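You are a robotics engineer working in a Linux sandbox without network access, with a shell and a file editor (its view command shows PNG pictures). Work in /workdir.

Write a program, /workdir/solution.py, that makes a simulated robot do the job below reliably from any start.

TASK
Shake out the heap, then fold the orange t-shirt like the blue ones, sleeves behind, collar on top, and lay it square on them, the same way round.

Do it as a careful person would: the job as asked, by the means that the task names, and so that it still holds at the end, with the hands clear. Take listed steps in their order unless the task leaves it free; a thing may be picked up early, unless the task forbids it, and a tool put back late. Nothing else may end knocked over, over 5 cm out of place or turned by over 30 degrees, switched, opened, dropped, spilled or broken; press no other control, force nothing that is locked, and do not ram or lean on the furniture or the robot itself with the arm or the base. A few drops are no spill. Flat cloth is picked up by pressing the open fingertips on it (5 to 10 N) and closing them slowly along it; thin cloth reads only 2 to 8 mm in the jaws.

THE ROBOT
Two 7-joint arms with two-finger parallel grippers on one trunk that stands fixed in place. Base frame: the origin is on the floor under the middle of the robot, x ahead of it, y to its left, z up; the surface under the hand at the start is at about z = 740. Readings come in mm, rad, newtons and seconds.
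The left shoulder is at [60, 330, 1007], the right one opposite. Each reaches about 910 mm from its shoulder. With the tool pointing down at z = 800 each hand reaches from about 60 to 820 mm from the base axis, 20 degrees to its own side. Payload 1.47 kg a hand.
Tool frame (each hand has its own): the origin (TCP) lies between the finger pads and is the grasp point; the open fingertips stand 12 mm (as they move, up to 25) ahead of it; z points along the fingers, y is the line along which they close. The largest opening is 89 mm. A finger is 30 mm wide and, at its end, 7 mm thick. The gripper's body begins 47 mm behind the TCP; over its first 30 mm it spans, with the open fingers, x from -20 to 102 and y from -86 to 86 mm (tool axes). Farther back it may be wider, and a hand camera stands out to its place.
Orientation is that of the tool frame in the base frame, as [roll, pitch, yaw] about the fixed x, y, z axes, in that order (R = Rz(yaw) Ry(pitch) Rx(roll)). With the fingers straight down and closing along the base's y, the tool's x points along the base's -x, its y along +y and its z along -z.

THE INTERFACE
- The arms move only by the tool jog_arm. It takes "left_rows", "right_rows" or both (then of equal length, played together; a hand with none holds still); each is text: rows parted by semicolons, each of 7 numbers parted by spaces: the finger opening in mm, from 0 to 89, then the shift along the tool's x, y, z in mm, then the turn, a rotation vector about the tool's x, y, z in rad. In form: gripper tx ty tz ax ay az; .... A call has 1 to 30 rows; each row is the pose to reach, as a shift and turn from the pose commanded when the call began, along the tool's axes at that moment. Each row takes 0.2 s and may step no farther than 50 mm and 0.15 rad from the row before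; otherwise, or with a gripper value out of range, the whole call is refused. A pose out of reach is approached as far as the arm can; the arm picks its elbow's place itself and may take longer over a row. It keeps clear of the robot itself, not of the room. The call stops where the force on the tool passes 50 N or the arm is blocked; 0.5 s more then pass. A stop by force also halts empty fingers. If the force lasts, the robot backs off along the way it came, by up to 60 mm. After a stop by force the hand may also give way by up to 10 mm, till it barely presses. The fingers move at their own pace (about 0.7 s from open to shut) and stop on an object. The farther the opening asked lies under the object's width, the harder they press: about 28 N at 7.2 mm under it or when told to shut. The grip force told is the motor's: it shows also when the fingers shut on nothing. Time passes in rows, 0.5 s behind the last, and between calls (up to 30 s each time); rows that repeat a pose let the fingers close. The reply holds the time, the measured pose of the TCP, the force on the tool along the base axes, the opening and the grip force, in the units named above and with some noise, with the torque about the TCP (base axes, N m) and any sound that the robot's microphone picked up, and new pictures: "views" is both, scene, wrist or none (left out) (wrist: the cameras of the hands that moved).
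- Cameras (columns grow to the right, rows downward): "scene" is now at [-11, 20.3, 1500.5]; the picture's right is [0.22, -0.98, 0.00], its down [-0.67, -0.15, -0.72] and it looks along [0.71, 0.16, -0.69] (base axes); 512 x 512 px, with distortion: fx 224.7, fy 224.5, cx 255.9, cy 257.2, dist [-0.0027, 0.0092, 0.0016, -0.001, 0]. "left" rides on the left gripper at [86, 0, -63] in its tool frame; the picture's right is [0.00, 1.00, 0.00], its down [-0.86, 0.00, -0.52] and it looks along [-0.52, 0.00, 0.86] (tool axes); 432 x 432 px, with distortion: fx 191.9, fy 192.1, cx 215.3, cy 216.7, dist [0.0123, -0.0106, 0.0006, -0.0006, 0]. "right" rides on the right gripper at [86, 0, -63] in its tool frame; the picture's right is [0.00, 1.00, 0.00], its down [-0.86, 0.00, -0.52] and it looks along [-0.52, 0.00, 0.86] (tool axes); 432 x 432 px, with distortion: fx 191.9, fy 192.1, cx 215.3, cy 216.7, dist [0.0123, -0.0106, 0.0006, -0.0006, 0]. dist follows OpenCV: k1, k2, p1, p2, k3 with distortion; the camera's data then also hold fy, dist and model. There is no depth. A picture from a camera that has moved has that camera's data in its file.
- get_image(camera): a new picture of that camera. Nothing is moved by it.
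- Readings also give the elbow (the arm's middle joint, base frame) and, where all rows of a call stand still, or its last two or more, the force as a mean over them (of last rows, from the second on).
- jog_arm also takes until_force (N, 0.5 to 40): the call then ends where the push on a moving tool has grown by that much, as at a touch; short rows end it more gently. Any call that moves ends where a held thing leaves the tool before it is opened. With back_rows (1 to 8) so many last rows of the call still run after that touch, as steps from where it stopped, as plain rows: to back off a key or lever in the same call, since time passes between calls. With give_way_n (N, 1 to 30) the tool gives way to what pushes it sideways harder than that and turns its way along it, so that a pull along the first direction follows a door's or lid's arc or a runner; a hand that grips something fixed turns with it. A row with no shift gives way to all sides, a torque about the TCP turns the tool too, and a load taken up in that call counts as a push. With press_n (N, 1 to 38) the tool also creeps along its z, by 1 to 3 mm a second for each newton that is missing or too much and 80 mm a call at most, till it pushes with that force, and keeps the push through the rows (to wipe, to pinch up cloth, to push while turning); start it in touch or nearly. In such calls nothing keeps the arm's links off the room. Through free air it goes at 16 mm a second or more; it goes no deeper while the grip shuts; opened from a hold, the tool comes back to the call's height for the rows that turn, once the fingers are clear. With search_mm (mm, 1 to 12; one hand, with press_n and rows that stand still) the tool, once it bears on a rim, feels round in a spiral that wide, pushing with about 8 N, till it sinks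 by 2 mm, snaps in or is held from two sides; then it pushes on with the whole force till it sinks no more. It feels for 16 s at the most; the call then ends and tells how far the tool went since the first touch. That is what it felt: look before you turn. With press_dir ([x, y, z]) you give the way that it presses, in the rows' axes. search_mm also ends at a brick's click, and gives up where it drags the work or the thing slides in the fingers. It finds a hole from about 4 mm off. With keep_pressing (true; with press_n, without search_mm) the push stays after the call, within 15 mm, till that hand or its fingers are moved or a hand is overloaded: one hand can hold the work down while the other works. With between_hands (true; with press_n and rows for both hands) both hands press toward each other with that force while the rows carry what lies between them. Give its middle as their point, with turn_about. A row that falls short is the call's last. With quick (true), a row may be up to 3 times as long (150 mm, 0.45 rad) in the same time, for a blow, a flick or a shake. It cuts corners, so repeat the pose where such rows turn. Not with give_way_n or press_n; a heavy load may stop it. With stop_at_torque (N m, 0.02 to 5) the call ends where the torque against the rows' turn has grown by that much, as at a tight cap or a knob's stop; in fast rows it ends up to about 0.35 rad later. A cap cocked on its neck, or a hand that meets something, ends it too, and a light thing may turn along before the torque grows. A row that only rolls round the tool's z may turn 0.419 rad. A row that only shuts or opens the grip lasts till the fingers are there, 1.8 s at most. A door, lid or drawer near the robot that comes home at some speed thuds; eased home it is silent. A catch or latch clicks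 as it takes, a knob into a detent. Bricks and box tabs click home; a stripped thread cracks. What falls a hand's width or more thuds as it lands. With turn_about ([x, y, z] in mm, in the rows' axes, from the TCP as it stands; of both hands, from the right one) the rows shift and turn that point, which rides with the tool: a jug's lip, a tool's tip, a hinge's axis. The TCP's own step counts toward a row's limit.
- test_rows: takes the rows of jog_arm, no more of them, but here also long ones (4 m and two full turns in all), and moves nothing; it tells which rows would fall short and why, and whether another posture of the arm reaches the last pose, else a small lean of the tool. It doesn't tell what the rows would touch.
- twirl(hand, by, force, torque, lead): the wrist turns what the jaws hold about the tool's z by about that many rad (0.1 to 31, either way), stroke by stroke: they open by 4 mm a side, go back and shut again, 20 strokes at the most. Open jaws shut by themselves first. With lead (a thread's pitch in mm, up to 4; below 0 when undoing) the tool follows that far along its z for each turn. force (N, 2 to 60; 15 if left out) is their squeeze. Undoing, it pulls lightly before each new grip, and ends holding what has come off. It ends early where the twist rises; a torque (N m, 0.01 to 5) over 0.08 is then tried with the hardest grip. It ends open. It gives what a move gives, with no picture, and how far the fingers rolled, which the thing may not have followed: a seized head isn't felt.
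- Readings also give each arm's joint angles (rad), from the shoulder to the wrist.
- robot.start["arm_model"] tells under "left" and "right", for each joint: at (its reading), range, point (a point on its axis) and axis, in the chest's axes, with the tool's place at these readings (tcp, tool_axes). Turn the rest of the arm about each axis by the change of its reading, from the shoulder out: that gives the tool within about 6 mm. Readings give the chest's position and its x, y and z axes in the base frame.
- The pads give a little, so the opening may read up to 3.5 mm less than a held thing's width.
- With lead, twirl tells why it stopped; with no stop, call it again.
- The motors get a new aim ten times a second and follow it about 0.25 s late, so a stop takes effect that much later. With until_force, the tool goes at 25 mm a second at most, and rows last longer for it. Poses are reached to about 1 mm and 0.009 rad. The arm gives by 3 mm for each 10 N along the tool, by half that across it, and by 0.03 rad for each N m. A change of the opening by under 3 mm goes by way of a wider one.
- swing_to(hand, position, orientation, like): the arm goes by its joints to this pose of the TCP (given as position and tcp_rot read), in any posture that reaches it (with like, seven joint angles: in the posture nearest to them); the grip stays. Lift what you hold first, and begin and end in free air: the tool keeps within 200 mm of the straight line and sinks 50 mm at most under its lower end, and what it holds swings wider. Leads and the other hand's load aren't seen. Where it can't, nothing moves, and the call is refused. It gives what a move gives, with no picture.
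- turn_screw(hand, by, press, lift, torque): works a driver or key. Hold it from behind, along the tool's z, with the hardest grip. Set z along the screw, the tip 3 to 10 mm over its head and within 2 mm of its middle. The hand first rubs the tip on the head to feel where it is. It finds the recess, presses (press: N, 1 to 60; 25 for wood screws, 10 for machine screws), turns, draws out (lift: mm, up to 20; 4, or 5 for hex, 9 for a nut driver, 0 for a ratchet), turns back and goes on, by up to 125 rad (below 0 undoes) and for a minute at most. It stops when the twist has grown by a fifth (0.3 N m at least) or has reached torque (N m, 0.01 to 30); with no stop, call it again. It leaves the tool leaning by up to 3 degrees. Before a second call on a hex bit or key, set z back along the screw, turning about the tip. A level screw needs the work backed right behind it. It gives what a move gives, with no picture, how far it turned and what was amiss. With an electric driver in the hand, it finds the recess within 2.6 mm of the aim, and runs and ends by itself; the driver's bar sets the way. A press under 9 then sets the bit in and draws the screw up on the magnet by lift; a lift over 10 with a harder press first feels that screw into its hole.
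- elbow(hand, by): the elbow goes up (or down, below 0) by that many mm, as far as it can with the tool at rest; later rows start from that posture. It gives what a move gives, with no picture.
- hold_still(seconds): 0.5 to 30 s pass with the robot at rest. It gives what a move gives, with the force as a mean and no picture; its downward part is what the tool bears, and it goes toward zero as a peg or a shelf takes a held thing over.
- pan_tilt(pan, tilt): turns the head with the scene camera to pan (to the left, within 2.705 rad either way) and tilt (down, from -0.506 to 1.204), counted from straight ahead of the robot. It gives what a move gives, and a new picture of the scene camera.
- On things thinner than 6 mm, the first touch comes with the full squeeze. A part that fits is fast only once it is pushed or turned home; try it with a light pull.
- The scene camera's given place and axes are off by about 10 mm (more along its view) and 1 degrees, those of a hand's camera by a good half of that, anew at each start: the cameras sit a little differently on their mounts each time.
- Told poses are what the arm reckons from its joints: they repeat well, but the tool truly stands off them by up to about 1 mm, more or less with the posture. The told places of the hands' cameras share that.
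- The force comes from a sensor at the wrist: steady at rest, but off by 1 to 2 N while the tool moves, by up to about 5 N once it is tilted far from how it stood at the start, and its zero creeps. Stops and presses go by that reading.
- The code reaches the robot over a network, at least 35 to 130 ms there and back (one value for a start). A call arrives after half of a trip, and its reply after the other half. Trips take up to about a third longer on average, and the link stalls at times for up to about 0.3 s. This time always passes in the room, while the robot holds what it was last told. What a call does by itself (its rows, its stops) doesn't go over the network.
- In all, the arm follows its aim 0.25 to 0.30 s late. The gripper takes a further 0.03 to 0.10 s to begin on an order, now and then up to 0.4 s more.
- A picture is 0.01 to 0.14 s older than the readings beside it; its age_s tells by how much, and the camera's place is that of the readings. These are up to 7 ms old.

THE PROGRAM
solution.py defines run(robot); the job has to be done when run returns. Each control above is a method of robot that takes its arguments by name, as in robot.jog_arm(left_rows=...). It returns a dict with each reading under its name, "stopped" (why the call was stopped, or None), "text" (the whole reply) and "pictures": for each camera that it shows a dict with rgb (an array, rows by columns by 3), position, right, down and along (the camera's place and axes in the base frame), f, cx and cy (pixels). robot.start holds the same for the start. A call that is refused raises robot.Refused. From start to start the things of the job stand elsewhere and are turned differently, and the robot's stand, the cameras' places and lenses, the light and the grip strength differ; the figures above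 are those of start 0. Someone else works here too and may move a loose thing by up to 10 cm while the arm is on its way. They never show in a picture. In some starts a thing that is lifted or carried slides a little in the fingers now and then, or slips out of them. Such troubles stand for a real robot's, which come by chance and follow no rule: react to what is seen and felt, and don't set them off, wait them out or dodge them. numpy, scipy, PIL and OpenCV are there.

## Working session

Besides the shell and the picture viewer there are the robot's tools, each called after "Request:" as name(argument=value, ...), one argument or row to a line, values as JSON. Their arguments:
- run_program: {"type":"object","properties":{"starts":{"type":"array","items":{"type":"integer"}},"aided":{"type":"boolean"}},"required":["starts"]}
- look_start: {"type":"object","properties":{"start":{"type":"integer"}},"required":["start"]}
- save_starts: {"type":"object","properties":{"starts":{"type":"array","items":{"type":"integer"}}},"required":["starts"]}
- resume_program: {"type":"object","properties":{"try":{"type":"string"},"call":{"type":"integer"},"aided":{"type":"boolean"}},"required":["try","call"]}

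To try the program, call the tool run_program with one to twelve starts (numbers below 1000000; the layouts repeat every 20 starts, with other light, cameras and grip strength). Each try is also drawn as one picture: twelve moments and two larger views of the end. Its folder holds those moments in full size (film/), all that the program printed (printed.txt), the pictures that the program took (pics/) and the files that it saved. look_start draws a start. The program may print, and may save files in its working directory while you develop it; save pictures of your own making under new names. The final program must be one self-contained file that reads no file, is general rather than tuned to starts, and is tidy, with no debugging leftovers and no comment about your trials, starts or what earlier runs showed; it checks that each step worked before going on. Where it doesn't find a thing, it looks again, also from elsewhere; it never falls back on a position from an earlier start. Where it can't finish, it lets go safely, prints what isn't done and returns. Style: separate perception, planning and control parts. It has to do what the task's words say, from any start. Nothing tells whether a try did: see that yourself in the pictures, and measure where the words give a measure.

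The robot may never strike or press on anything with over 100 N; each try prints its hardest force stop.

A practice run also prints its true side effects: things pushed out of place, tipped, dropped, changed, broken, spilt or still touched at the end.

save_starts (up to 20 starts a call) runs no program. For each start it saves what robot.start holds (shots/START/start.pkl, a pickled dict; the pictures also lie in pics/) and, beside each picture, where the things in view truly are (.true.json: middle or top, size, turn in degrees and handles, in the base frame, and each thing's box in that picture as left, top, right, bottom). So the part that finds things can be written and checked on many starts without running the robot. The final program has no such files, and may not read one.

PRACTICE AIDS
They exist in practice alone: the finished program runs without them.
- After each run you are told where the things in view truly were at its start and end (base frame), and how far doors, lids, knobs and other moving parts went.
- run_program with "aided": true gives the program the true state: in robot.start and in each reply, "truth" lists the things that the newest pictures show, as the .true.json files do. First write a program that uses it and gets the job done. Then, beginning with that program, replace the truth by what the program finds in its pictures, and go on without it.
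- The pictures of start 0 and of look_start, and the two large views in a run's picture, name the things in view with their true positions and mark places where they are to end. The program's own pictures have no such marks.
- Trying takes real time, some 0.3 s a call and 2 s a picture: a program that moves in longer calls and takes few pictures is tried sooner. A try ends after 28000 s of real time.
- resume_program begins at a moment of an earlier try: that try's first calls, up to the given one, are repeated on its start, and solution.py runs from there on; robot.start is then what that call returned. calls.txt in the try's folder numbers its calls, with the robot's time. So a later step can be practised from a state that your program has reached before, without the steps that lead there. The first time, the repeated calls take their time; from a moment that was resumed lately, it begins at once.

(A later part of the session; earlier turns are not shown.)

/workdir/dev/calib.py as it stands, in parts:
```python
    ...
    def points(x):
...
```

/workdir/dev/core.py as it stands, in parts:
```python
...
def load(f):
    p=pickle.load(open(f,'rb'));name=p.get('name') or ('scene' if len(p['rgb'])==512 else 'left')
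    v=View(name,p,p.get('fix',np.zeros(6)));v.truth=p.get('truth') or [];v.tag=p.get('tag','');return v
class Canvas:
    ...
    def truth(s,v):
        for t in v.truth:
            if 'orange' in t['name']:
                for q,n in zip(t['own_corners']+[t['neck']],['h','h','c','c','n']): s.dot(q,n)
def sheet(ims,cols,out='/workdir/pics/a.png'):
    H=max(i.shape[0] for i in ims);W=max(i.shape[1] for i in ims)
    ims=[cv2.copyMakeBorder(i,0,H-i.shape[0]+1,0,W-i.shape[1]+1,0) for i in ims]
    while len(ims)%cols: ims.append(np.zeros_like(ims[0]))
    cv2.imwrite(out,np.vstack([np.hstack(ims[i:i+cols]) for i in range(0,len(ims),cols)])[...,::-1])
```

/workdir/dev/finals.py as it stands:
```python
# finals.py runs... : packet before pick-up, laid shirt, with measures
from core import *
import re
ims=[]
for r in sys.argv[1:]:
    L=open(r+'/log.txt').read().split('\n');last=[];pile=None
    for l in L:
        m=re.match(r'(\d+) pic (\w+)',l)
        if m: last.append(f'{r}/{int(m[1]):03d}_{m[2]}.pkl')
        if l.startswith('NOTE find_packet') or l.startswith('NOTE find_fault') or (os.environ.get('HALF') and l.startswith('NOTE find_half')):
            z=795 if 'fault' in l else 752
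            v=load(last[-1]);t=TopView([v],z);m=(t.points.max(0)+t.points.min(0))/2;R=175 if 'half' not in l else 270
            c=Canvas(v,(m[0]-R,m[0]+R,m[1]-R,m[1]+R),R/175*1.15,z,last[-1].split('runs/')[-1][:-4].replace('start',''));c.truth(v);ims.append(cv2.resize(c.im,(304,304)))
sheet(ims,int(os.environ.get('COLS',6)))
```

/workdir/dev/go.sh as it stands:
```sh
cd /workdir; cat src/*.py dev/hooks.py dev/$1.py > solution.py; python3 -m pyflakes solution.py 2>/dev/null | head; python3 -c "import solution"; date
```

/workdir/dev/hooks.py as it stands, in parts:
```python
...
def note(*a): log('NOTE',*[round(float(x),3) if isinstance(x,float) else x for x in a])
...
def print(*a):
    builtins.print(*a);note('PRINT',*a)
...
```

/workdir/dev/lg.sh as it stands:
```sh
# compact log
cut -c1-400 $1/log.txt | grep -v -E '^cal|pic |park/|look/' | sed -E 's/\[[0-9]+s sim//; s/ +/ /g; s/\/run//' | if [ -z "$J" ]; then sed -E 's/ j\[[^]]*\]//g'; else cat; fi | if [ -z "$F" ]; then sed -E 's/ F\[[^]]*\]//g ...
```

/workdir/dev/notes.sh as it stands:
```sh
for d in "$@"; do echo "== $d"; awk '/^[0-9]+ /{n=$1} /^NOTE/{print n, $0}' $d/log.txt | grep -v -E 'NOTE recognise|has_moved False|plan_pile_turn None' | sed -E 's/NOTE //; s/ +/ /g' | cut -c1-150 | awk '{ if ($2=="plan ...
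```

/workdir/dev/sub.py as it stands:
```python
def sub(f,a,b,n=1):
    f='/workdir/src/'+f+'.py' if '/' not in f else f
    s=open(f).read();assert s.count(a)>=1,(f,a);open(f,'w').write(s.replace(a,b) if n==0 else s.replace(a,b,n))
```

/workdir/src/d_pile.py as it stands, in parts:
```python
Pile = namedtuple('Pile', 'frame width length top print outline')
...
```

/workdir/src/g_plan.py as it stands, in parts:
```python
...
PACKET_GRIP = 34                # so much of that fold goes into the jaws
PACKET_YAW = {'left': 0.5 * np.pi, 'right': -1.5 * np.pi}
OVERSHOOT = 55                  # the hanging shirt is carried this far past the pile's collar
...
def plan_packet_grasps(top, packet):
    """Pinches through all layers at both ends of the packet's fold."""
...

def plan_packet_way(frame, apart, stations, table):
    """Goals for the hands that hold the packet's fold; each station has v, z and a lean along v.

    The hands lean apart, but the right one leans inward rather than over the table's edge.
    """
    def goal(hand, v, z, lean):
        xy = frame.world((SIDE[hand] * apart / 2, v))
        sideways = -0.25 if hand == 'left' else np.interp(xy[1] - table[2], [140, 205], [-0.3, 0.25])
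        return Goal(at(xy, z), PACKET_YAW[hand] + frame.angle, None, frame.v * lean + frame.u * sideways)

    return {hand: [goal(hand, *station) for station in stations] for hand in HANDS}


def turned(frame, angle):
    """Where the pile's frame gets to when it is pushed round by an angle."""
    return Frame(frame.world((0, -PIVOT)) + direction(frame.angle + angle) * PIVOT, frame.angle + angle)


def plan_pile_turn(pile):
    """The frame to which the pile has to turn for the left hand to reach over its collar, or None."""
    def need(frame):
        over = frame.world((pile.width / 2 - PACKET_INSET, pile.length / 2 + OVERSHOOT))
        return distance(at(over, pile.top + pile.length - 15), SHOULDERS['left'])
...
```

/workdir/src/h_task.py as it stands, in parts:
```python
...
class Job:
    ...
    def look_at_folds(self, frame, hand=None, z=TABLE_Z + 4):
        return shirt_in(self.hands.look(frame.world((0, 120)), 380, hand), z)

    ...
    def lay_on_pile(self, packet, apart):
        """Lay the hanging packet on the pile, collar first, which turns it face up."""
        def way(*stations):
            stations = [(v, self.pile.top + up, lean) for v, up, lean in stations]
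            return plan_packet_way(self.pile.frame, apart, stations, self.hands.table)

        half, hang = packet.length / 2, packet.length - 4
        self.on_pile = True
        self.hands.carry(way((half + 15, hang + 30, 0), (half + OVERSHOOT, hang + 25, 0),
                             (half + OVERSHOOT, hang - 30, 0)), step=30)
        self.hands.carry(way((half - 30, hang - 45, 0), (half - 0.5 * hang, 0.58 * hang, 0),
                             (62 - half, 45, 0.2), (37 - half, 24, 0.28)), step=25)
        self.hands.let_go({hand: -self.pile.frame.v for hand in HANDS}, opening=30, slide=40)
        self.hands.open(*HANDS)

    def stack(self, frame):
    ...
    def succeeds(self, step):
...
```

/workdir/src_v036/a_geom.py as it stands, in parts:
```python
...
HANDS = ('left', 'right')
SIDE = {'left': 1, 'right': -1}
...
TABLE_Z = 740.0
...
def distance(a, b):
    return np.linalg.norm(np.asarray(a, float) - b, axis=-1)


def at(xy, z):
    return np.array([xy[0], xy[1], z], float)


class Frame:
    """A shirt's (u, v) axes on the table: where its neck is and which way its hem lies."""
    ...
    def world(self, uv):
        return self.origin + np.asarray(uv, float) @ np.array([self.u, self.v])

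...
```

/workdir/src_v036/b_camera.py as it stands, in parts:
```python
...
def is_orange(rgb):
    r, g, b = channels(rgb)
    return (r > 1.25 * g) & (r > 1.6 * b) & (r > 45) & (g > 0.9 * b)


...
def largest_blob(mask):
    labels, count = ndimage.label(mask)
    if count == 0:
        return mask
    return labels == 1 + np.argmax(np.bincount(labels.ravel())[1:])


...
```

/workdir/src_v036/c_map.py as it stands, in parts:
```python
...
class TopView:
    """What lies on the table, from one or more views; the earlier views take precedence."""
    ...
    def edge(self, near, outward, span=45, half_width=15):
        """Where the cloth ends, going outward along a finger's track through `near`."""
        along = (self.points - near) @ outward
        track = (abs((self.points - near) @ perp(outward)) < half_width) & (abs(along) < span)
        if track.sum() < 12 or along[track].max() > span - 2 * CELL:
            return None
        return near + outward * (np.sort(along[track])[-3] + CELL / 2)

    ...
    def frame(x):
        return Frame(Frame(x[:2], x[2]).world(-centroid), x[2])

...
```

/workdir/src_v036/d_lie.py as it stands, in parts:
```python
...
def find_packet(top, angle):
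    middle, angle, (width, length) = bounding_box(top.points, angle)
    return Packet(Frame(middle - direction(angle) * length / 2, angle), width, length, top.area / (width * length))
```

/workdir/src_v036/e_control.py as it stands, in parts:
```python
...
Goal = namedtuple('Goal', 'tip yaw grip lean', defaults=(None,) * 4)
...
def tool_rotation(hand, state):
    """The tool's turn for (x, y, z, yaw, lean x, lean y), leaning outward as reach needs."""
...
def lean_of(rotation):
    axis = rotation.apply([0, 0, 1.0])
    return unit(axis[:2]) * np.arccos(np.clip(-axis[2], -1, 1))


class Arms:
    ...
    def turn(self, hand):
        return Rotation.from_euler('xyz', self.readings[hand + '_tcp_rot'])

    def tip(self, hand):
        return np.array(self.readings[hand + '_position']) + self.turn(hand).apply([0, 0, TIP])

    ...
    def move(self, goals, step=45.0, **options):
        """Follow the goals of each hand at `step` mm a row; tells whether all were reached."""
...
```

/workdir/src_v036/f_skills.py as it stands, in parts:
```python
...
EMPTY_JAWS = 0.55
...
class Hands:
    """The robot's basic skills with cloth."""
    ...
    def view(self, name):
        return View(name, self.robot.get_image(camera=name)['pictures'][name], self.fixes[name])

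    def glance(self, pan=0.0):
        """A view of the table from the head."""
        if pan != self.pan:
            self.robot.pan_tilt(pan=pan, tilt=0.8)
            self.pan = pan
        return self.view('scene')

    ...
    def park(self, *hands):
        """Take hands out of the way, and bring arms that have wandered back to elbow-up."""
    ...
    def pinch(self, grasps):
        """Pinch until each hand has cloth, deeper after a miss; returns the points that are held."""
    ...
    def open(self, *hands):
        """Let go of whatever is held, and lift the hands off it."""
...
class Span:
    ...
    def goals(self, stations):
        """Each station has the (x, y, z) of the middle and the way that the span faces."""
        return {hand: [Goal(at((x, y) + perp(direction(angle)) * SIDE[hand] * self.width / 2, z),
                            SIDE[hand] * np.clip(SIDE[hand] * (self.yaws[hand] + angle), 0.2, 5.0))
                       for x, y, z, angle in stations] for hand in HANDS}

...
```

Request:
resume_program(
  try="036_start177",
  call=96,
  aided=true,
)

```text
start 177: the program ran to its end; ended at 246 s after 75 calls; force stops 0; side effects: none; picture: runs/037_start177/film.png
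truly, at the start (base frame, mm): orange club t-shirt middle [505.0, 71.0, 777.0], its own corners (two of the hem, then the upper outer ends) [[517.0, 3.0, 742.0], [487.0, 48.0, 742.0], [495.0, 181.0, 741.0], [568.0, 57.0, 745.0]], the middle of its top edge [512.0, 107.0, 797.0], 16% lying open; folded club t-shirt middle [575.0, -312.0, 771.0], turned -105.0 degrees; folded club t-shirt middle [581.0, -317.0, 750.0], turned -106.0 degrees
truly, at the end (base frame, mm): orange club t-shirt middle [566.0, -284.0, 796.0], its own corners (two of the hem, then the upper outer ends) [[664.0, -258.0, 793.0], [650.0, -310.0, 783.0], [590.0, -302.0, 782.0], [545.0, -235.0, 782.0]], the middle of its top edge [702.0, -269.0, 781.0], 28% lying open; folded club t-shirt middle [574.0, -281.0, 771.0], turned -91.0 degrees; folded club t-shirt middle [580.0, -282.0, 750.0], turned -93.0 degrees
```

Request:
resume_program(
  try="036_start183",
  call=98,
  aided=true,
)

```text
start 183: the program ran to its end; ended at 249 s after 60 calls; force stops 0; side effects: none; picture: runs/038_start183/film.png
truly, at the start (base frame, mm): orange club t-shirt middle [485.0, 95.0, 777.0], its own corners (two of the hem, then the upper outer ends) [[473.0, 163.0, 742.0], [503.0, 119.0, 742.0], [495.0, -14.0, 741.0], [422.0, 109.0, 745.0]], the middle of its top edge [478.0, 59.0, 797.0], 16% lying open; folded club t-shirt middle [610.0, -345.0, 771.0], turned -62.0 degrees; folded club t-shirt middle [615.0, -340.0, 750.0], turned -63.0 degrees
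truly, at the end (base frame, mm): orange club t-shirt middle [603.0, -352.0, 797.0], its own corners (two of the hem, then the upper outer ends) [[683.0, -299.0, 791.0], [719.0, -337.0, 783.0], [634.0, -382.0, 784.0], [564.0, -322.0, 782.0]], the middle of its top edge [725.0, -297.0, 778.0], 27% lying open; folded club t-shirt middle [610.0, -345.0, 771.0], turned -62.0 degrees; folded club t-shirt middle [615.0, -340.0, 750.0], turned -63.0 degrees
Setback: the shirt is not a rectangle.
```

```bash
cd /workdir; ls -la --time-style=full-iso runs/03[78]*/log.txt runs/03[78]*/0*_left.pkl | head -30
```

```text
-rw-r--r-- 1 agent agent 561395 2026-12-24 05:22:35.012292874 +0000 runs/037_start177/004_left.pkl
-rw-r--r-- 1 agent agent 561404 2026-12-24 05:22:37.478096078 +0000 runs/037_start177/006_left.pkl
-rw-r--r-- 1 agent agent 561401 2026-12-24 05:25:37.611858669 +0000 runs/037_start177/047_left.pkl
-rw-r--r-- 1 agent agent 561403 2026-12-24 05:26:46.757366406 +0000 runs/037_start177/056_left.pkl
-rw-r--r-- 1 agent agent  11586 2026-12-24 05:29:53.696397155 +0000 runs/037_start177/log.txt
-rw-r--r-- 1 agent agent 561395 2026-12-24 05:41:09.566566625 +0000 runs/038_start183/004_left.pkl
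-rw-r--r-- 1 agent agent 561404 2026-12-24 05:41:12.689269918 +0000 runs/038_start183/006_left.pkl
-rw-r--r-- 1 agent agent 561401 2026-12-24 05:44:00.244432861 +0000 runs/038_start183/036_left.pkl
-rw-r--r-- 1 agent agent 561403 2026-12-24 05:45:33.220436783 +0000 runs/038_start183/045_left.pkl
-rw-r--r-- 1 agent agent   9267 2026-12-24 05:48:29.896444235 +0000 runs/038_start183/log.txt
```

```bash
cd /workdir/dev; sh notes.sh ../runs/03[78]_*; python3 crease2.py ../runs/03[78]_*; python3 finals.py ../runs/03[78]_*
```

```text
== ../runs/037_start177
4 find_half_folded [401.5 88. ] 0.052 247.515
4 find_half_folded [401.2 86.3] 0.059 247.895
11 find_crease 116.325
17 find_crease 111.419
23 find_crease 114.953
33 find_pile [ 573.9 -312.5] -0.291 [214.9 238. 776.1] [ 4.9 -37.7] bulge 6.796 fill 0.899
33 plan_pile_turn [ 580. -279.] -0.071 0.22
44 find_pile [ 572.7 -281.5] -0.038 [214.5 238.3 775.9] [ 6. -37.7] bulge 5.904 fill 0.901
47 find_packet [399.6 90.9] 0.059 235.97 253.372 0.912
72 find_pile [ 578.5 -284.5] -0.019 [215. 254. 812.1] [ 11.3 -24.1] bulge 7.163 fill 0.871
72 find_fault None edges [-1.3 -2.9] [-5.2 15.6] 0.019
== ../runs/038_start183
4 find_half_folded [386.3 73.1] 0.033 255.964
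4 find_half_folded [386.3 73.4] 0.032 255.948
11 find_crease 117.599
17 find_crease 111.774
23 find_crease 114.645
33 find_pile [ 608.7 -345.2] 0.468 [215.7 238.3 776.2] [ 3.8 -37.4] bulge 6.804 fill 0.903
36 find_packet [387.1 74.8] 0.002 231.826 257.764 0.918
59 find_pile [ 610.8 -347.1] 0.436 [217.5 244.2 815.9] [ 6.6 -28.6] bulge 17.754 fill 0.841
59 find_fault is not a rectangle edges [-4.6 -0.5] [-1.7 4.9] -0.032
59 PRINT Setback: the shirt is not a rectangle.
run hand held w crease mid | u70 u130 u225
038_183/036 r  180.0    4.1  114.6  102.4  113.6  113.7  106.8   d100 11 d225 4
038_183/036 l  197.2    4.8  111.8   97.2  112.6  112.6  109.6   d100 15 d225 12
037_177/047 l  197.5    5.5  111.4   98.5  119.7  118.5  112.9   d100 21 d225 14
037_177/047 r  205.0    2.3  115.0  101.7  112.8  110.1  101.8   d100 10 d225 0
```

View /workdir/pics/a.png

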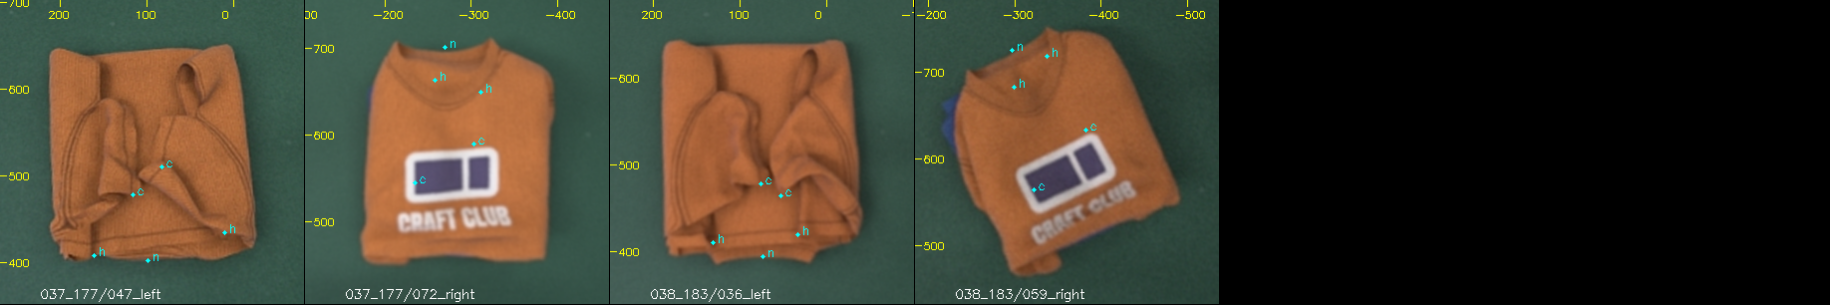

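```bash
cd /workdir/dev; sed -n 128,160p ../runs/038_start183/calls.txt | tr '\n' '|'; J=1 sh lg.sh ../runs/038_start183 | sed -n '/^36 /,/^52 /p' | cut -c1-230
cat > e30.py <<'E'
PILE=Pile(Frame((608.7,-345.2),0.468),215.7,238.3,776.2,np.array([3.8,-37.4]),None)
_carry=Hands.carry
def carry(self,goals,step=45.0):
    n=max(map(len,goals.values()))
    if not SHOOT or len(goals)<2: return _carry(self,goals,step)
    for i in range(n):
        _carry(self,{h:w[i:i+1] for h,w in goals.items()},step)
        note('lean',*[lean_of(self.arms.turn(h))*100 for h in HANDS])
        self.glance(-0.3)
Hands.carry=carry
SHOOT=True
def run(robot):
    job=Job(robot);job.pile=PILE
    job.bring_pile_within_reach=lambda:None
    job.succeeds(lambda:job.stack(Frame((386,73),0.03)))
E
sh go.sh e30
```

```text
128 198.7 s get_image|129 200.1 s jog_arm|130 201.3 s jog_arm|131 201.4 s get_image|132 203.2 s jog_arm|133 204.4 s jog_arm|134 204.6 s get_image|135 206.0 s jog_arm|136 208.0 s jog_arm|137 208.1 s get_image|138 209.7 s jog_arm|139 212.0 s jog_arm|140 214.3 s jog_arm|141 216.3 s jog_arm|142 217.4 s jog_arm|143 217.5 s get_image|144 218.9 s jog_arm|145 221.2 s jog_arm|146 224.9 s jog_arm|147 229.8 s jog_arm|148 233.9 s jog_arm|149 236.4 s jog_arm|150 238.7 s jog_arm|151 241.8 s jog_arm|152 241.9 s get_image|153 243.6 s jog_arm|154 243.7 s get_image|155 244.9 s jog_arm|156 246.1 s jog_arm|157 246.2 s get_image|158 249.2 s jog_arm|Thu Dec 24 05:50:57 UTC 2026
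```

Request:
resume_program(
  try="038_start183",
  call=132,
  aided=true,
)

```text
start 183: the program ran to its end; ended at 276 s after 55 calls; force stops 0; side effects: none; picture: runs/039_start183/film.png
truly, at the start (base frame, mm): orange club t-shirt middle [485.0, 95.0, 777.0], its own corners (two of the hem, then the upper outer ends) [[473.0, 163.0, 742.0], [503.0, 119.0, 742.0], [495.0, -14.0, 741.0], [422.0, 109.0, 745.0]], the middle of its top edge [478.0, 59.0, 797.0], 16% lying open; folded club t-shirt middle [610.0, -345.0, 771.0], turned -62.0 degrees; folded club t-shirt middle [615.0, -340.0, 750.0], turned -63.0 degrees
truly, at the end (base frame, mm): orange club t-shirt middle [601.0, -361.0, 797.0], its own corners (two of the hem, then the upper outer ends) [[688.0, -300.0, 787.0], [681.0, -330.0, 783.0], [614.0, -385.0, 782.0], [572.0, -352.0, 782.0]], the middle of its top edge [723.0, -307.0, 784.0], 27% lying open; folded club t-shirt middle [610.0, -345.0, 771.0], turned -62.0 degrees; folded club t-shirt middle [615.0, -340.0, 750.0], turned -63.0 degrees
```

```bash
cd /workdir/dev; grep NOTE ../runs/039*/log.txt; cat raw.py
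```

```text
NOTE find_packet [386.6  72.6] 0.03 230.114 259.165 0.916
NOTE lean [  0.5 -25. ] [-0.4 25.1]
NOTE lean [  0.9 -25.1] [-0.5 25.1]
NOTE lean [  0.9 -25.1] [-0.5 25.1]
NOTE lean [  0.9 -25.1] [-0.5 25.1]
NOTE lean [ 49.9 -56.5] [30.7 21.5]
NOTE lean [ 58.2 -59.7] [41.8 22.9]
NOTE lean [ 53.  -55.7] [34.2 22.7]
NOTE lean [ 37.2 -46.6] [ 9.  21.5]
NOTE lean [ 22.5 -35.6] [-10.7  22.6]
NOTE lean [ 30.1 -15.3] [ 6.3 31.1]
NOTE lean [ 37.1 -10.6] [14.  34.7]
NOTE find_pile [ 611.6 -355.2] 0.379 [205.7 241.3 819.4] [  7.8 -31.1] bulge 9.985 fill 0.861
NOTE find_fault None edges [-2.9 -8.3] [-7.7  4.4] -0.089
NOTE has_moved False
import sys,pickle,cv2,numpy as np
# usage: raw.py out cols size crop(x0,y0,x1,y1|-) files
out,cols,size,crop=sys.argv[1],int(sys.argv[2]),int(sys.argv[3]),sys.argv[4]
ims=[]
for f in sys.argv[5:]:
    im=pickle.load(open(f,'rb'))['rgb'][...,::-1]
    if crop!='-':
        a=[int(v) for v in crop.split(',')];im=im[a[1]:a[3],a[0]:a[2]]
    s=size/im.shape[1];im=cv2.resize(im,None,fx=s,fy=s,interpolation=cv2.INTER_CUBIC if s>1 else cv2.INTER_AREA)
    cv2.putText(im,f.replace('runs/','')[:-4],(4,14),0,0.45,(0,255,255),1);ims.append(im)
H=max(i.shape[0] for i in ims);Wd=max(i.shape[1] for i in ims)
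ims=[cv2.copyMakeBorder(i,0,H-i.shape[0],0,Wd-i.shape[1],0) for i in ims]
while len(ims)%cols: ims.append(np.zeros_like(ims[0]))
cv2.imwrite(out,np.vstack([np.hstack(ims[i:i+cols]) for i in range(0,len(ims),cols)]))
```

```bash
cd /workdir/dev; cat > hang.py <<'E'
# hang.py run: scene pictures cropped round the shirt, and the last picture
from core import *
ims=[]
for r in sys.argv[1:]:
    fs=sorted(glob.glob(r+'/*.pkl'))
    for f in fs:
        v=load(f)
        if v.name=='scene' and 'spot' not in v.tag:
            m=largest_blob(ndimage.binary_opening(is_orange(v.rgb),iterations=2));c=np.argwhere(m).mean(0).astype(int)
            im=cv2.resize(np.pad(v.rgb,((60,60),(60,60),(0,0)))[c[0]:c[0]+120,c[1]:c[1]+120],(310,310),interpolation=cv2.INTER_CUBIC)
            cv2.putText(im,f[8:-10].replace('start',''),(4,14),0,0.45,(255,255,0));ims.append(im)
    v=load(fs[-1]);t=TopView([v],795);m=(t.points.max(0)+t.points.min(0))/2;R=175
    c=Canvas(v,(m[0]-R,m[0]+R,m[1]-R,m[1]+R),1.13,795,'');c.truth(v);ims.append(c.im)
sheet(ims,6)
E
python3 hang.py ../runs/039*
```

```text
(no output)
```

View /workdir/pics/a.png

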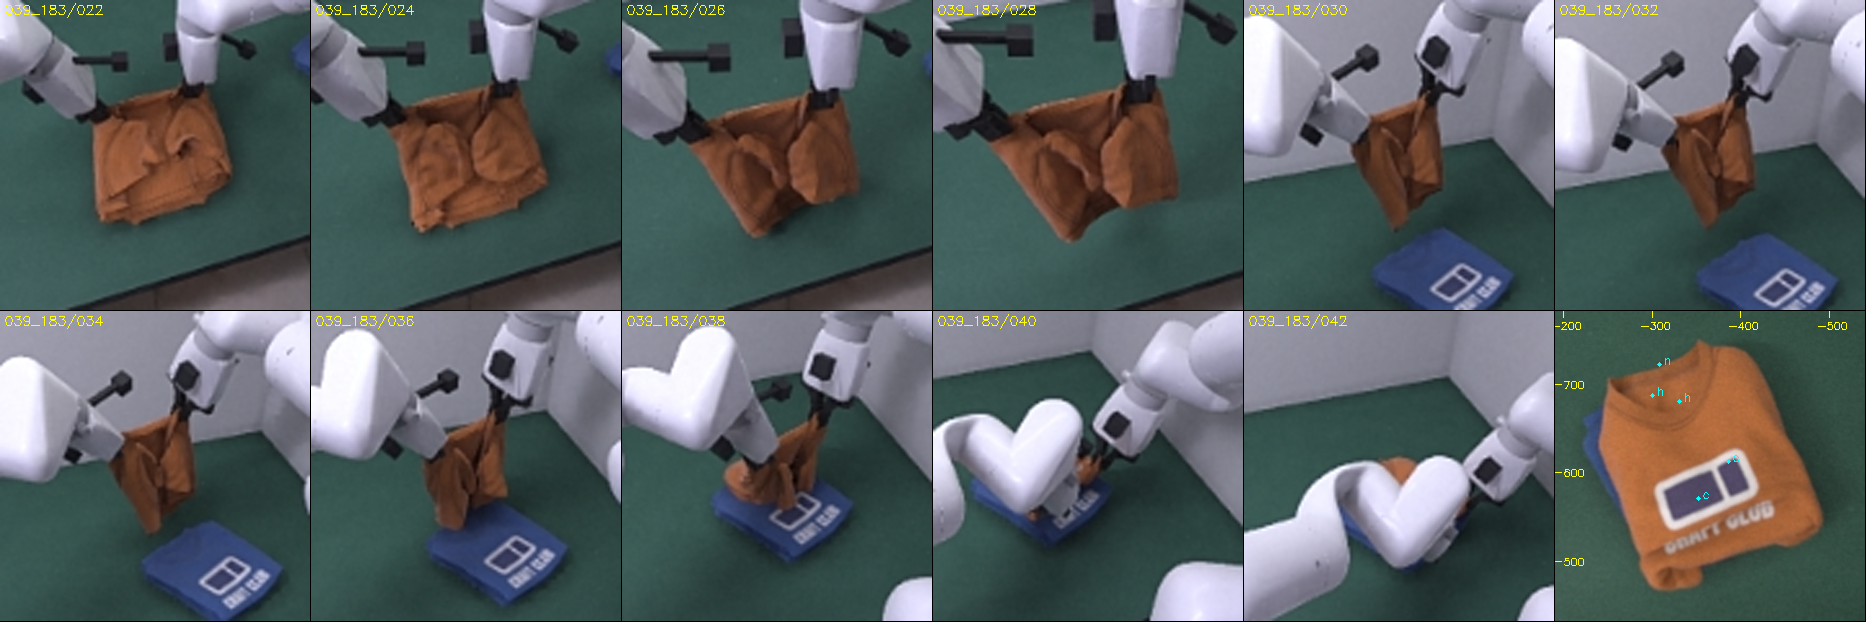

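```bash
cd /workdir/dev; python3 - <<'E'
from sub import sub
sub('f_skills',"""Grasp = namedtuple('Grasp', 'edge inward depth thickness yaw dip least', defaults=(18, 3, None, 0.0, EMPTY_JAWS))""",
"""Grasp = namedtuple('Grasp', 'edge inward depth thickness yaw lean dip least',
                   defaults=(18, 3, None, None, 0.0, EMPTY_JAWS))""")
sub('f_skills',"poses[hand] = yaw, lean, grasp.depth","poses[hand] = yaw, lean if grasp.lean is None else grasp.lean, grasp.depth")
sub('g_plan',"thickness=8, yaw=PACKET_YAW[hand] + frame.angle, dip=0.34, least=3.5)","thickness=8, yaw=PACKET_YAW[hand] + frame.angle, lean=frame.u * PACKET_LEAN[hand],\n                        dip=0.34, least=3.5)")
sub('g_plan',"OVERSHOOT = 55 ","PACKET_LEAN = {'left': -0.5, 'right': 0.3}\nOVERSHOOT = 55 ")
sub('g_plan',"sideways = -0.25 if hand == 'left' else np.interp(xy[1] - table[2], [140, 205], [-0.3, 0.25])","sideways = -0.4 if hand == 'left' else np.interp(xy[1] - table[2], [140, 205], [-0.3, 0.2])")
sub('h_task','''        left, right = (grasps[hand].edge for hand in HANDS)
        fold, apart = Frame((left + right) / 2, packet.frame.angle), distance(left, right)
        self.hands.park(*HANDS)
        self.hands.pinch({'right': grasps['right']})
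        self.hands.carry({'right': [Goal(self.arms.state['right'][:3] + [0, 0, 6], lean=fold.u * 0.45)]})
        self.arms.move({'left': [Goal(at(left + fold.u * 70, 900), grasps['left'].yaw, 50)]}, step=120)
        self.hands.pinch({'left': grasps['left']})
''','''        left, right = (grasps[hand].edge for hand in HANDS)
        fold, apart = Frame((left + right) / 2, packet.frame.angle), distance(left, right)
        self.hands.park(*HANDS)
        self.hands.pinch(grasps)
''')
E
sed -i 's/^SHOOT=True/SHOOT=False/' e30.py; python3 - <<'E'
s=open('/workdir/dev/e30.py').read()
s=s.replace("    if not SHOOT or len(goals)<2: return _carry(self,goals,step)\n","    if not SHOOT or len(goals)<2:\n        _carry(self,goals,step);self.glance(-0.3);return\n")
open('/workdir/dev/e30.py','w').write(s)
E
sh go.sh e30
```

```text
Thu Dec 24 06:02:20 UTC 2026
```

Request:
resume_program(
  try="038_start183",
  call=132,
  aided=true,
)

```text
start 183: the program ran to its end; ended at 246 s after 28 calls; force stops 0; side effects: none; picture: runs/040_start183/film.png
truly, at the start (base frame, mm): orange club t-shirt middle [485.0, 95.0, 777.0], its own corners (two of the hem, then the upper outer ends) [[473.0, 163.0, 742.0], [503.0, 119.0, 742.0], [495.0, -14.0, 741.0], [422.0, 109.0, 745.0]], the middle of its top edge [478.0, 59.0, 797.0], 16% lying open; folded club t-shirt middle [610.0, -345.0, 771.0], turned -62.0 degrees; folded club t-shirt middle [615.0, -340.0, 750.0], turned -63.0 degrees
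truly, at the end (base frame, mm): orange club t-shirt middle [609.0, -354.0, 795.0], its own corners (two of the hem, then the upper outer ends) [[687.0, -286.0, 783.0], [736.0, -348.0, 783.0], [644.0, -401.0, 783.0], [587.0, -325.0, 782.0]], the middle of its top edge [726.0, -291.0, 785.0], 29% lying open; folded club t-shirt middle [610.0, -345.0, 771.0], turned -62.0 degrees; folded club t-shirt middle [615.0, -340.0, 750.0], turned -63.0 degrees
Setback: the shirt is not a rectangle.
```

```bash
cd /workdir/dev; cut -c1-250 ../runs/040*/log.txt | sed 's/j\[[^]]*\]//g'; python3 hang.py ../runs/040*
```

```text
cal [ 295.9 1096.1 -694.6  502.4] {'left': array([-4.3,  2.6,  7.4, -2.3,  2.7,  6.1]), 'right': array([ -3.6,   1.7, -15.2,  -4.6,  -4.5, -10.4]), 'scene': array([-11. ,  -4. ,   3.6,   4.2,   0. ,  -6.1])}
2 [3s sim 204.6] look/look_at_folds/stack l:[415, 77, 1009] w88.8 F[0.4, -0.8, 1.1] 
3 pic left look/look_at_folds/stack [[410.0, 132.0, 762.0], [420.0, 34.0, 759.0], [465.0, 53.0, 760.0], [478.0, 76.0, 763.0]] [394.0, 74.0, 746.0] 0.29
NOTE find_packet [386.6  73.2] 0.03 228.902 259.106 0.921
4 [6s sim 206.2] park/pick_up/stack l:[400, 400, 1050] w40.0 F[-0.9, 0.0, 0.2] 
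5 [9s sim 209.0] reach/pinch_once/pinch l:[638, 154, 815] w55.2 F[-0.4, 2.0, -0.7]  r:[641, 13, 812] w54.7 F[0.4, -1.0, 0.9] 
6 pic left pinch_once/pinch/pick_up [[410.0, 132.0, 762.0], [420.0, 34.0, 759.0], [465.0, 53.0, 760.0], [478.0, 76.0, 763.0]] [394.0, 74.0, 746.0] 0.29
7 pic right pinch_once/pinch/pick_up [[410.0, 132.0, 762.0], [420.0, 34.0, 759.0], [465.0, 53.0, 760.0], [478.0, 76.0, 763.0]] [394.0, 74.0, 746.0] 0.29
8 [17s sim 210.6] pinch_once/pinch/pick_up l:[634, 153, 759] w55.2 F[-0.7, 1.7, -0.8]  r:[635, 13, 756] w54.7 F[0.9, -0.9, 1.3] 
9 [39s sim 213.0] pinch_once/pinch/pick_up l:[605, 148, 754] w5.2 F[1.2, 2.3, 4.5]  r:[607, 14, 752] w4.3 F[2.3, -0.1, 4.6] 
10 [72s sim 216.5] reach/pick_up/stack l:[418, 157, 1037] w4.8 F[-0.3, -2.2, -0.8]  r:[423, -3, 1037] w4.1 F[0.0, 2.2, -0.2] 
11 [82s sim 217.8] pick_up/stack/run l:[418, 157, 1037] w4.8 F[-0.1, -2.2, -0.6]  r:[423, -3, 1037] w4.1 F[0.1, 2.4, -0.1] 
12 pic scene pick_up/stack/run [[378.0, 122.0, 830.0], [402.0, 28.0, 825.0], [381.0, 34.0, 877.0], [396.0, 69.0, 911.0]] [412.0, 77.0, 804.0] 0.1
13 [127s sim 223.0] reach/lay_on_pile/stack l:[739, -189, 1000] w4.8 F[1.4, -0.3, 0.4]  r:[808, -333, 1000] w3.6 F[-0.9, -0.2, -0.3] 
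14 pic scene lay_on_pile/stack/run [[749.0, -259.0, 791.0], [811.0, -324.0, 782.0], [776.0, -325.0, 833.0], [775.0, -279.0, 880.0]] [800.0, -267.0, 764.0] 0.1
15 [165s sim 227.1] reach/lay_on_pile/stack l:[493, -316, 801] w4.8 F[2.0, -1.8, 2.1]  r:[562, -458, 800] w4.1 F[0.5, 0.8, 1.5] 
16 pic scene lay_on_pile/stack/run [[687.0, -286.0, 783.0], [735.0, -348.0, 783.0], [644.0, -401.0, 785.0], [587.0, -325.0, 783.0]] [723.0, -290.0, 790.0] 0.28
17 [182s sim 229.7] let_go/lay_on_pile/stack l:[447, -338, 842] w29.5 F[0.4, -0.4, 1.0]  r:[517, -481, 843] w30.0 F[-0.1, -1.6, 0.0] 
18 [183s sim 232.0] open/lay_on_pile/stack l:[447, -338, 896] w39.6 F[0.3, -0.3, 0.9]  r:[517, -481, 898] w40.0 F[0.0, -1.6, -0.1] 
19 [185s sim 235.0] park/spot/measure_pile l:[399, 400, 1046] w39.6 F[-0.2, -0.1, 0.0]  r:[399, -402, 1047] w40.0 F[-0.1, -0.3, 0.4] 
20 [187s sim 236.7] swing/park/spot l:[400, 400, 1050] w39.6 F[-0.2, -0.3, 0.1]  r:[400, -402, 1047] w40.0 F[-0.1, -0.2, 0.4] 
21 [189s sim 238.1] spot/measure_pile/stack l:[400, 400, 1050] w39.6 F[-0.3, -0.2, 0.1]  r:[400, -402, 1047] w40.0 F[-0.3, 0.0, 0.4] 
22 pic scene spot/measure_pile/stack [[687.0, -286.0, 783.0], [736.0, -348.0, 783.0], [644.0, -401.0, 783.0], [587.0, -325.0, 782.0]] [726.0, -291.0, 785.0] 0.29
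23 [192s sim 240.7] look/measure_pile/stack r:[545, -450, 1066] w88.8 F[-0.7, -1.0, -0.7] 
24 pic right look/measure_pile/stack [[687.0, -286.0, 783.0], [736.0, -348.0, 783.0], [644.0, -401.0, 783.0], [587.0, -325.0, 782.0]] [726.0, -291.0, 785.0] 0.29
25 [194s sim 241.9] park/look/measure_pile r:[399, -401, 1047] w40.0 F[-0.6, -0.5, -0.3] 
26 [195s sim 243.5] look/measure_pile/stack r:[544, -270, 1067] w88.8 F[-0.6, -0.9, -0.9] 
27 pic right look/measure_pile/stack [[687.0, -286.0, 783.0], [736.0, -348.0, 783.0], [644.0, -401.0, 783.0], [587.0, -325.0, 782.0]] [726.0, -291.0, 785.0] 0.29
NOTE find_pile [ 621.7 -348.6] 0.406 [231.2 244.9 812.5] [ 11.9 -39.4] bulge 15.089 fill 0.853
NOTE find_fault is not a rectangle edges [-17.1   7.7] [ 3.  12.9] -0.062
NOTE PRINT Setback: the shirt is not a rectangle.
28 [198s sim 245.7] open/put_down/run l:[400, 400, 1050] w39.6 F[-0.3, 0.0, 0.2]  r:[544, -270, 1066] w40.0 F[-0.8, -1.1, -0.9] 
```

View /workdir/pics/a.png

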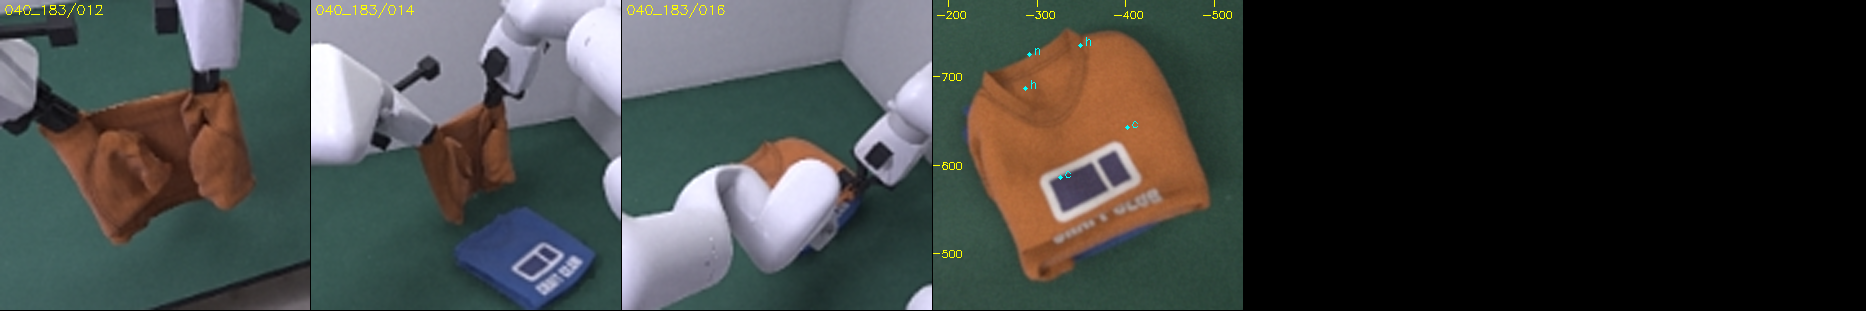

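```bash
cd /workdir/dev; python3 - <<'E'
from sub import sub
s=open('../src/g_plan.py').read()
a=s.index('def plan_packet_way');b=s.index('def turned(')
s=s[:a]+'''def plan_packet_way(frame, apart, stations, table):
    """Goals for the hands that hold the packet's fold; each station has v, z and a lean along v.

    The hands lean apart, but the right one leans inward rather than over the table's edge.
    """
    def goal(hand, v, z, lean):
        xy = frame.world((SIDE[hand] * apart / 2, v))
        sideways = -0.35 if hand == 'left' else np.interp(xy[1] - table[2], [140, 230], [-0.3, 0.35])
        return Goal(at(xy, z), PACKET_YAW[hand] + frame.angle, None, frame.v * lean + frame.u * sideways)

    return {hand: [goal(hand, *station) for station in stations] for hand in HANDS}


def offset_swing(way, frame):
    """Shift a way against the sideways swing that leaning hands give to the hanging packet's end."""
    twist = np.mean([[lean_of(tool_rotation(hand, np.r_[goal.tip, goal.yaw, goal.lean])) @ frame.u - PACKET_LEAN[hand]
                      for goal in goals] for hand, goals in way.items()], 0)
    return {hand: [goal._replace(tip=goal.tip - at(frame.u * SWING * angle, 0)) for goal, angle in zip(goals, twist)]
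            for hand, goals in way.items()}


'''+s[b:]
s=s.replace("OVERSHOOT = 55 ","SWING = 90\nOVERSHOOT = 55 ")
open('../src/g_plan.py','w').write(s)
sub('h_task','''        self.hands.carry(way((half + 15, hang + 30, 0), (half + OVERSHOOT, hang + 25, 0),
                             (half + OVERSHOOT, hang - 30, 0)), step=30)
        self.hands.carry(way((half - 30, hang - 45, 0), (half - 0.5 * hang, 0.58 * hang, 0),
                             (62 - half, 45, 0.2), (37 - half, 24, 0.28)), step=25)
''','''        hanging = way((half + 15, hang + 30, 0), (half + OVERSHOOT, hang + 25, 0),
                      (half + OVERSHOOT, hang - 30, 0), (half - 30, hang - 45, 0))
        self.hands.carry(offset_swing(hanging, self.pile.frame), step=30)
        self.hands.carry(way((half - 0.5 * hang, 0.58 * hang, 0), (62 - half, 45, 0.2), (37 - half, 24, 0.28)), step=25)
''')
E
python3 - <<'E'
from core import *
for fr in (Frame((608.7,-345.2),0.468),Frame((573,-281),-0.04),Frame((466,-339),0.08),Frame((531,-462),0.42),Frame((623,-348),0.39)):
    half=129;hang=255
    w=plan_packet_way(fr,160,[(v,776+z,0) for v,z in ((half+15,hang+30),(half+55,hang+25),(half+55,hang-30),(half-30,hang-45),(half-.5*hang,.58*hang),(37-half,24))],[296,1091,-693,504])
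    for h in HANDS: print(h[0],[np.round(np.array([fr.u,fr.v])@lean_of(tool_rotation(h,np.r_[g.tip,g.yaw,g.lean]))*100).astype(int).tolist() for g in w[h]])
E
sed -i 's/^SHOOT=False/SHOOT=False/' e30.py; sh go.sh e30
```

```text
l [[-75, 16], [-80, 20], [-74, 17], [-58, 8], [-42, 2], [-35, 0]]
r [[13, 42], [10, 51], [13, 44], [23, 21], [35, 0], [35, 0]]
l [[-74, 47], [-85, 62], [-81, 57], [-58, 27], [-35, 0], [-35, 0]]
r [[35, 12], [35, 24], [35, 16], [35, 0], [35, 0], [35, 0]]
l [[-59, 18], [-66, 25], [-60, 20], [-42, 5], [-35, 0], [-35, 0]]
r [[35, 0], [35, 1], [35, 0], [35, 0], [35, 0], [35, 0]]
l [[-91, 15], [-98, 20], [-91, 18], [-76, 9], [-62, 3], [-54, 0]]
r [[9, 21], [12, 33], [16, 26], [12, 0], [-17, 0], [-30, 0]]
l [[-86, 25], [-95, 32], [-88, 28], [-68, 14], [-47, 4], [-35, 0]]
r [[14, 46], [11, 56], [14, 49], [23, 24], [35, 0], [35, 0]]
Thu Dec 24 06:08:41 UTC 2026
```

Request:
resume_program(
  try="038_start183",
  call=132,
  aided=true,
)

```text
start 183: the program ran to its end; ended at 248 s after 28 calls; force stops 0; side effects: none; picture: runs/041_start183/film.png
truly, at the start (base frame, mm): orange club t-shirt middle [485.0, 95.0, 777.0], its own corners (two of the hem, then the upper outer ends) [[473.0, 163.0, 742.0], [503.0, 119.0, 742.0], [495.0, -14.0, 741.0], [422.0, 109.0, 745.0]], the middle of its top edge [478.0, 59.0, 797.0], 16% lying open; folded club t-shirt middle [610.0, -345.0, 771.0], turned -62.0 degrees; folded club t-shirt middle [615.0, -340.0, 750.0], turned -63.0 degrees
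truly, at the end (base frame, mm): orange club t-shirt middle [609.0, -347.0, 796.0], its own corners (two of the hem, then the upper outer ends) [[685.0, -277.0, 783.0], [734.0, -352.0, 786.0], [648.0, -383.0, 791.0], [586.0, -318.0, 782.0]], the middle of its top edge [726.0, -287.0, 787.0], 28% lying open; folded club t-shirt middle [610.0, -345.0, 771.0], turned -62.0 degrees; folded club t-shirt middle [615.0, -340.0, 750.0], turned -63.0 degrees
Setback: the shirt has something sticking out.
```

```bash
cd /workdir/dev; cut -c1-250 ../runs/041*/log.txt | sed 's/j\[[^]]*\]//g' | sed -n '/^9 /,/^17 /p;/NOTE/p'; python3 hang.py ../runs/041*
```

```text
NOTE find_packet [386.6  73.2] 0.03 228.902 259.106 0.921
9 [31s sim 213.8] pinch_once/pinch/pick_up l:[605, 148, 755] w5.2 F[1.1, 1.8, 4.5]  r:[607, 13, 752] w4.1 F[1.9, -0.1, 5.1] 
10 [56s sim 217.3] reach/pick_up/stack l:[418, 157, 1037] w4.8 F[-0.3, -1.8, -1.0]  r:[423, -3, 1037] w3.6 F[0.6, 1.1, -0.4] 
11 [63s sim 218.6] pick_up/stack/run l:[419, 157, 1038] w4.8 F[-0.2, -1.7, -0.7]  r:[423, -3, 1038] w3.6 F[0.3, 1.3, 0.2] 
12 pic scene pick_up/stack/run [[378.0, 128.0, 830.0], [403.0, 42.0, 826.0], [379.0, 32.0, 878.0], [401.0, 73.0, 908.0]] [410.0, 84.0, 802.0] 0.1
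13 [97s sim 224.9] reach/lay_on_pile/stack l:[660, -220, 984] w4.8 F[1.1, -0.8, 0.3]  r:[729, -365, 985] w3.2 F[-0.9, 0.5, -0.4] 
14 pic scene lay_on_pile/stack/run [[699.0, -260.0, 780.0], [751.0, -329.0, 770.0], [692.0, -363.0, 814.0], [680.0, -303.0, 856.0]] [740.0, -271.0, 753.0] 0.11
15 [120s sim 228.2] reach/lay_on_pile/stack l:[492, -315, 800] w4.8 F[1.6, -1.8, 2.4]  r:[563, -458, 800] w3.6 F[1.0, 1.0, 3.8] 
16 pic scene lay_on_pile/stack/run [[684.0, -277.0, 784.0], [734.0, -352.0, 786.0], [647.0, -384.0, 792.0], [586.0, -318.0, 784.0]] [723.0, -287.0, 790.0] 0.27
17 [132s sim 230.8] let_go/lay_on_pile/stack l:[446, -337, 842] w30.0 F[0.4, -0.7, 0.7]  r:[517, -480, 843] w30.4 F[0.0, -1.7, 0.1] 
NOTE find_pile [ 621.  -341.6] 0.422 [227.2 241.2 815.2] [  7.5 -39.8] bulge 14.949 fill 0.861
NOTE find_fault has something sticking out edges [-9.1 14. ] [ 3.9 13.8] -0.046
NOTE PRINT Setback: the shirt has something sticking out.
```

View /workdir/pics/a.png

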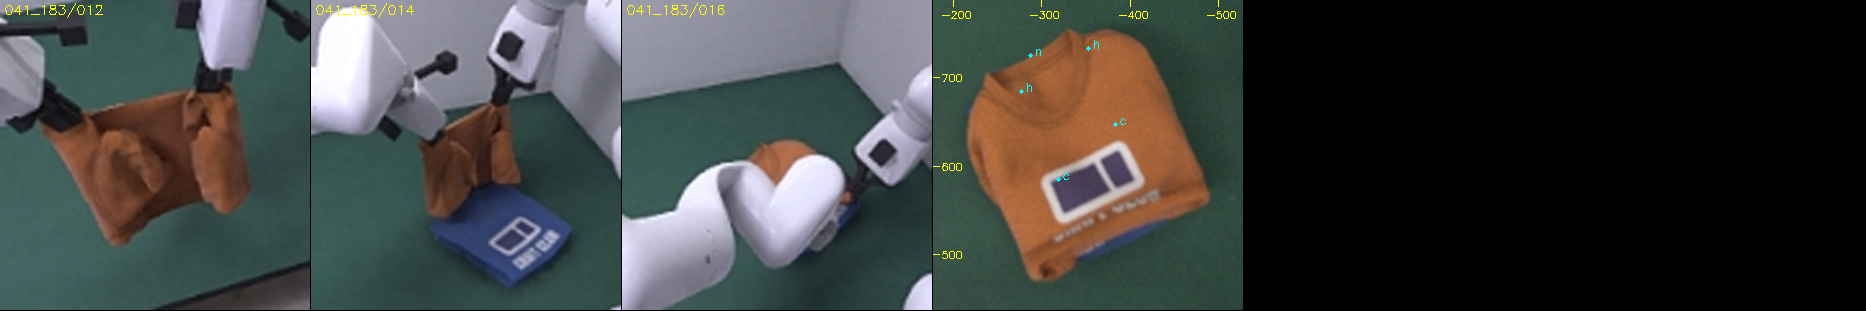

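```bash
cd /workdir/dev; cat > e31.py <<'E'
def run(robot):
    job=Job(robot);H=job.hands
    top=job.look_at_folds(Frame((386,73),0.03),z=TABLE_Z+12);packet=find_packet(top,0.03)
    grasps=plan_packet_grasps(top,packet)
    left,right=(grasps[h].edge for h in HANDS);fold,apart=Frame((left+right)/2,packet.frame.angle),distance(left,right)
    H.park(*HANDS)
    mv=H.arms.move
    def move(goals,step=45.0,**o):
        if 'press_n' in o:
            for a,b in ((0,4),(4,5),(5,6),(6,8)):
                dz={h:H.arms.state[h][2]-goals[h][max(a-1,0)].tip[2] for h in goals} if a else {h:0 for h in goals}
                mv({h:[g._replace(tip=g.tip+[0,0,dz[h]]) for g in w[a:b]] for h,w in goals.items()},step,**o)
                H.view('left');H.view('right')
            return True
        return mv(goals,step,**o)
    H.arms.move=move
    H.pinch(grasps)
    for back,up in ((10,40),(90,150)):
        H.carry(plan_packet_way(fold,apart,[(-PACKET_GRIP-back,TABLE_Z+up,0)],H.table),step=35)
        H.view('left');H.view('right')
E
sh go.sh e31
```

```text
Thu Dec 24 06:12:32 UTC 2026
```

Request:
resume_program(
  try="038_start183",
  call=132,
  aided=true,
)

```text
start 183: the program ran to its end; ended at 221 s after 26 calls; force stops 0; side effects: tee is still touched; picture: runs/042_start183/film.png
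truly, at the start (base frame, mm): orange club t-shirt middle [485.0, 95.0, 777.0], its own corners (two of the hem, then the upper outer ends) [[473.0, 163.0, 742.0], [503.0, 119.0, 742.0], [495.0, -14.0, 741.0], [422.0, 109.0, 745.0]], the middle of its top edge [478.0, 59.0, 797.0], 16% lying open; folded club t-shirt middle [610.0, -345.0, 771.0], turned -62.0 degrees; folded club t-shirt middle [615.0, -340.0, 750.0], turned -63.0 degrees
truly, at the end (base frame, mm): orange club t-shirt middle [481.0, 79.0, 801.0], its own corners (two of the hem, then the upper outer ends) [[396.0, 135.0, 764.0], [410.0, 37.0, 759.0], [454.0, 56.0, 751.0], [460.0, 77.0, 760.0]], the middle of its top edge [386.0, 76.0, 742.0], 19% lying open; folded club t-shirt middle [610.0, -345.0, 771.0], turned -62.0 degrees; folded club t-shirt middle [615.0, -340.0, 750.0], turned -63.0 degrees
```

```bash
cd /workdir; cut -c1-250 runs/042*/log.txt | sed 's/j\[[^]]*\]//g' | grep -v pic; python3 dev/raw.py pics/a.png 7 270 80,130,350,400 $(ls runs/042*/*left.pkl | tail -7) $(ls runs/042*/*right.pkl | tail -7)
```

```text
cal [ 295.9 1096.1 -694.6  502.4] {'left': array([-4.3,  2.6,  7.4, -2.3,  2.7,  6.1]), 'right': array([ -3.6,   1.7, -15.2,  -4.6,  -4.5, -10.4]), 'scene': array([-11. ,  -4. ,   3.6,   4.2,   0. ,  -6.1])}
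2 [2s sim 204.6] look/look_at_folds/run l:[415, 77, 1009] w88.8 F[0.4, -0.8, 1.1] 
NOTE find_packet [386.6  73.2] 0.03 228.902 259.106 0.921
4 [4s sim 206.2] park/run l:[400, 400, 1050] w40.0 F[-0.9, 0.0, 0.2] 
5 [5s sim 209.0] reach/pinch_once/pinch l:[638, 154, 815] w55.2 F[-0.4, 2.0, -0.7]  r:[641, 13, 812] w54.7 F[0.4, -1.0, 0.9] 
8 [15s sim 211.4] pinch_once/pinch/run l:[633, 153, 758] w55.2 F[-0.5, 2.1, -0.7]  r:[635, 13, 755] w54.7 F[0.7, -1.0, 1.2] 
9 [23s sim 212.9] pinch_once/pinch/run l:[628, 150, 754] w40.5 F[3.8, 3.4, 6.9]  r:[628, 14, 751] w39.6 F[3.2, -0.8, 5.1] 
12 [31s sim 214.1] pinch_once/pinch/run l:[618, 151, 753] w26.7 F[3.6, 1.1, 6.2]  r:[620, 12, 750] w24.4 F[2.7, 0.0, 5.9] 
15 [46s sim 215.8] pinch_once/pinch/run l:[610, 153, 753] w13.6 F[0.7, 1.6, 6.3]  r:[614, 11, 750] w14.0 F[2.4, -0.2, 5.7] 
18 [65s sim 217.1] pinch_once/pinch/run l:[605, 152, 754] w6.4 F[1.3, 1.6, 5.5]  r:[608, 11, 751] w4.3 F[2.2, 0.2, 5.9] 
21 [79s sim 218.6] reach/run l:[597, 162, 777] w6.0 F[-0.3, -2.6, -0.7]  r:[602, 4, 778] w4.1 F[0.3, 2.1, 0.3] 
24 [95s sim 220.3] reach/run l:[517, 160, 886] w6.0 F[-0.4, -2.5, -0.6]  r:[521, 1, 887] w4.1 F[0.0, 1.5, -0.3] 
```

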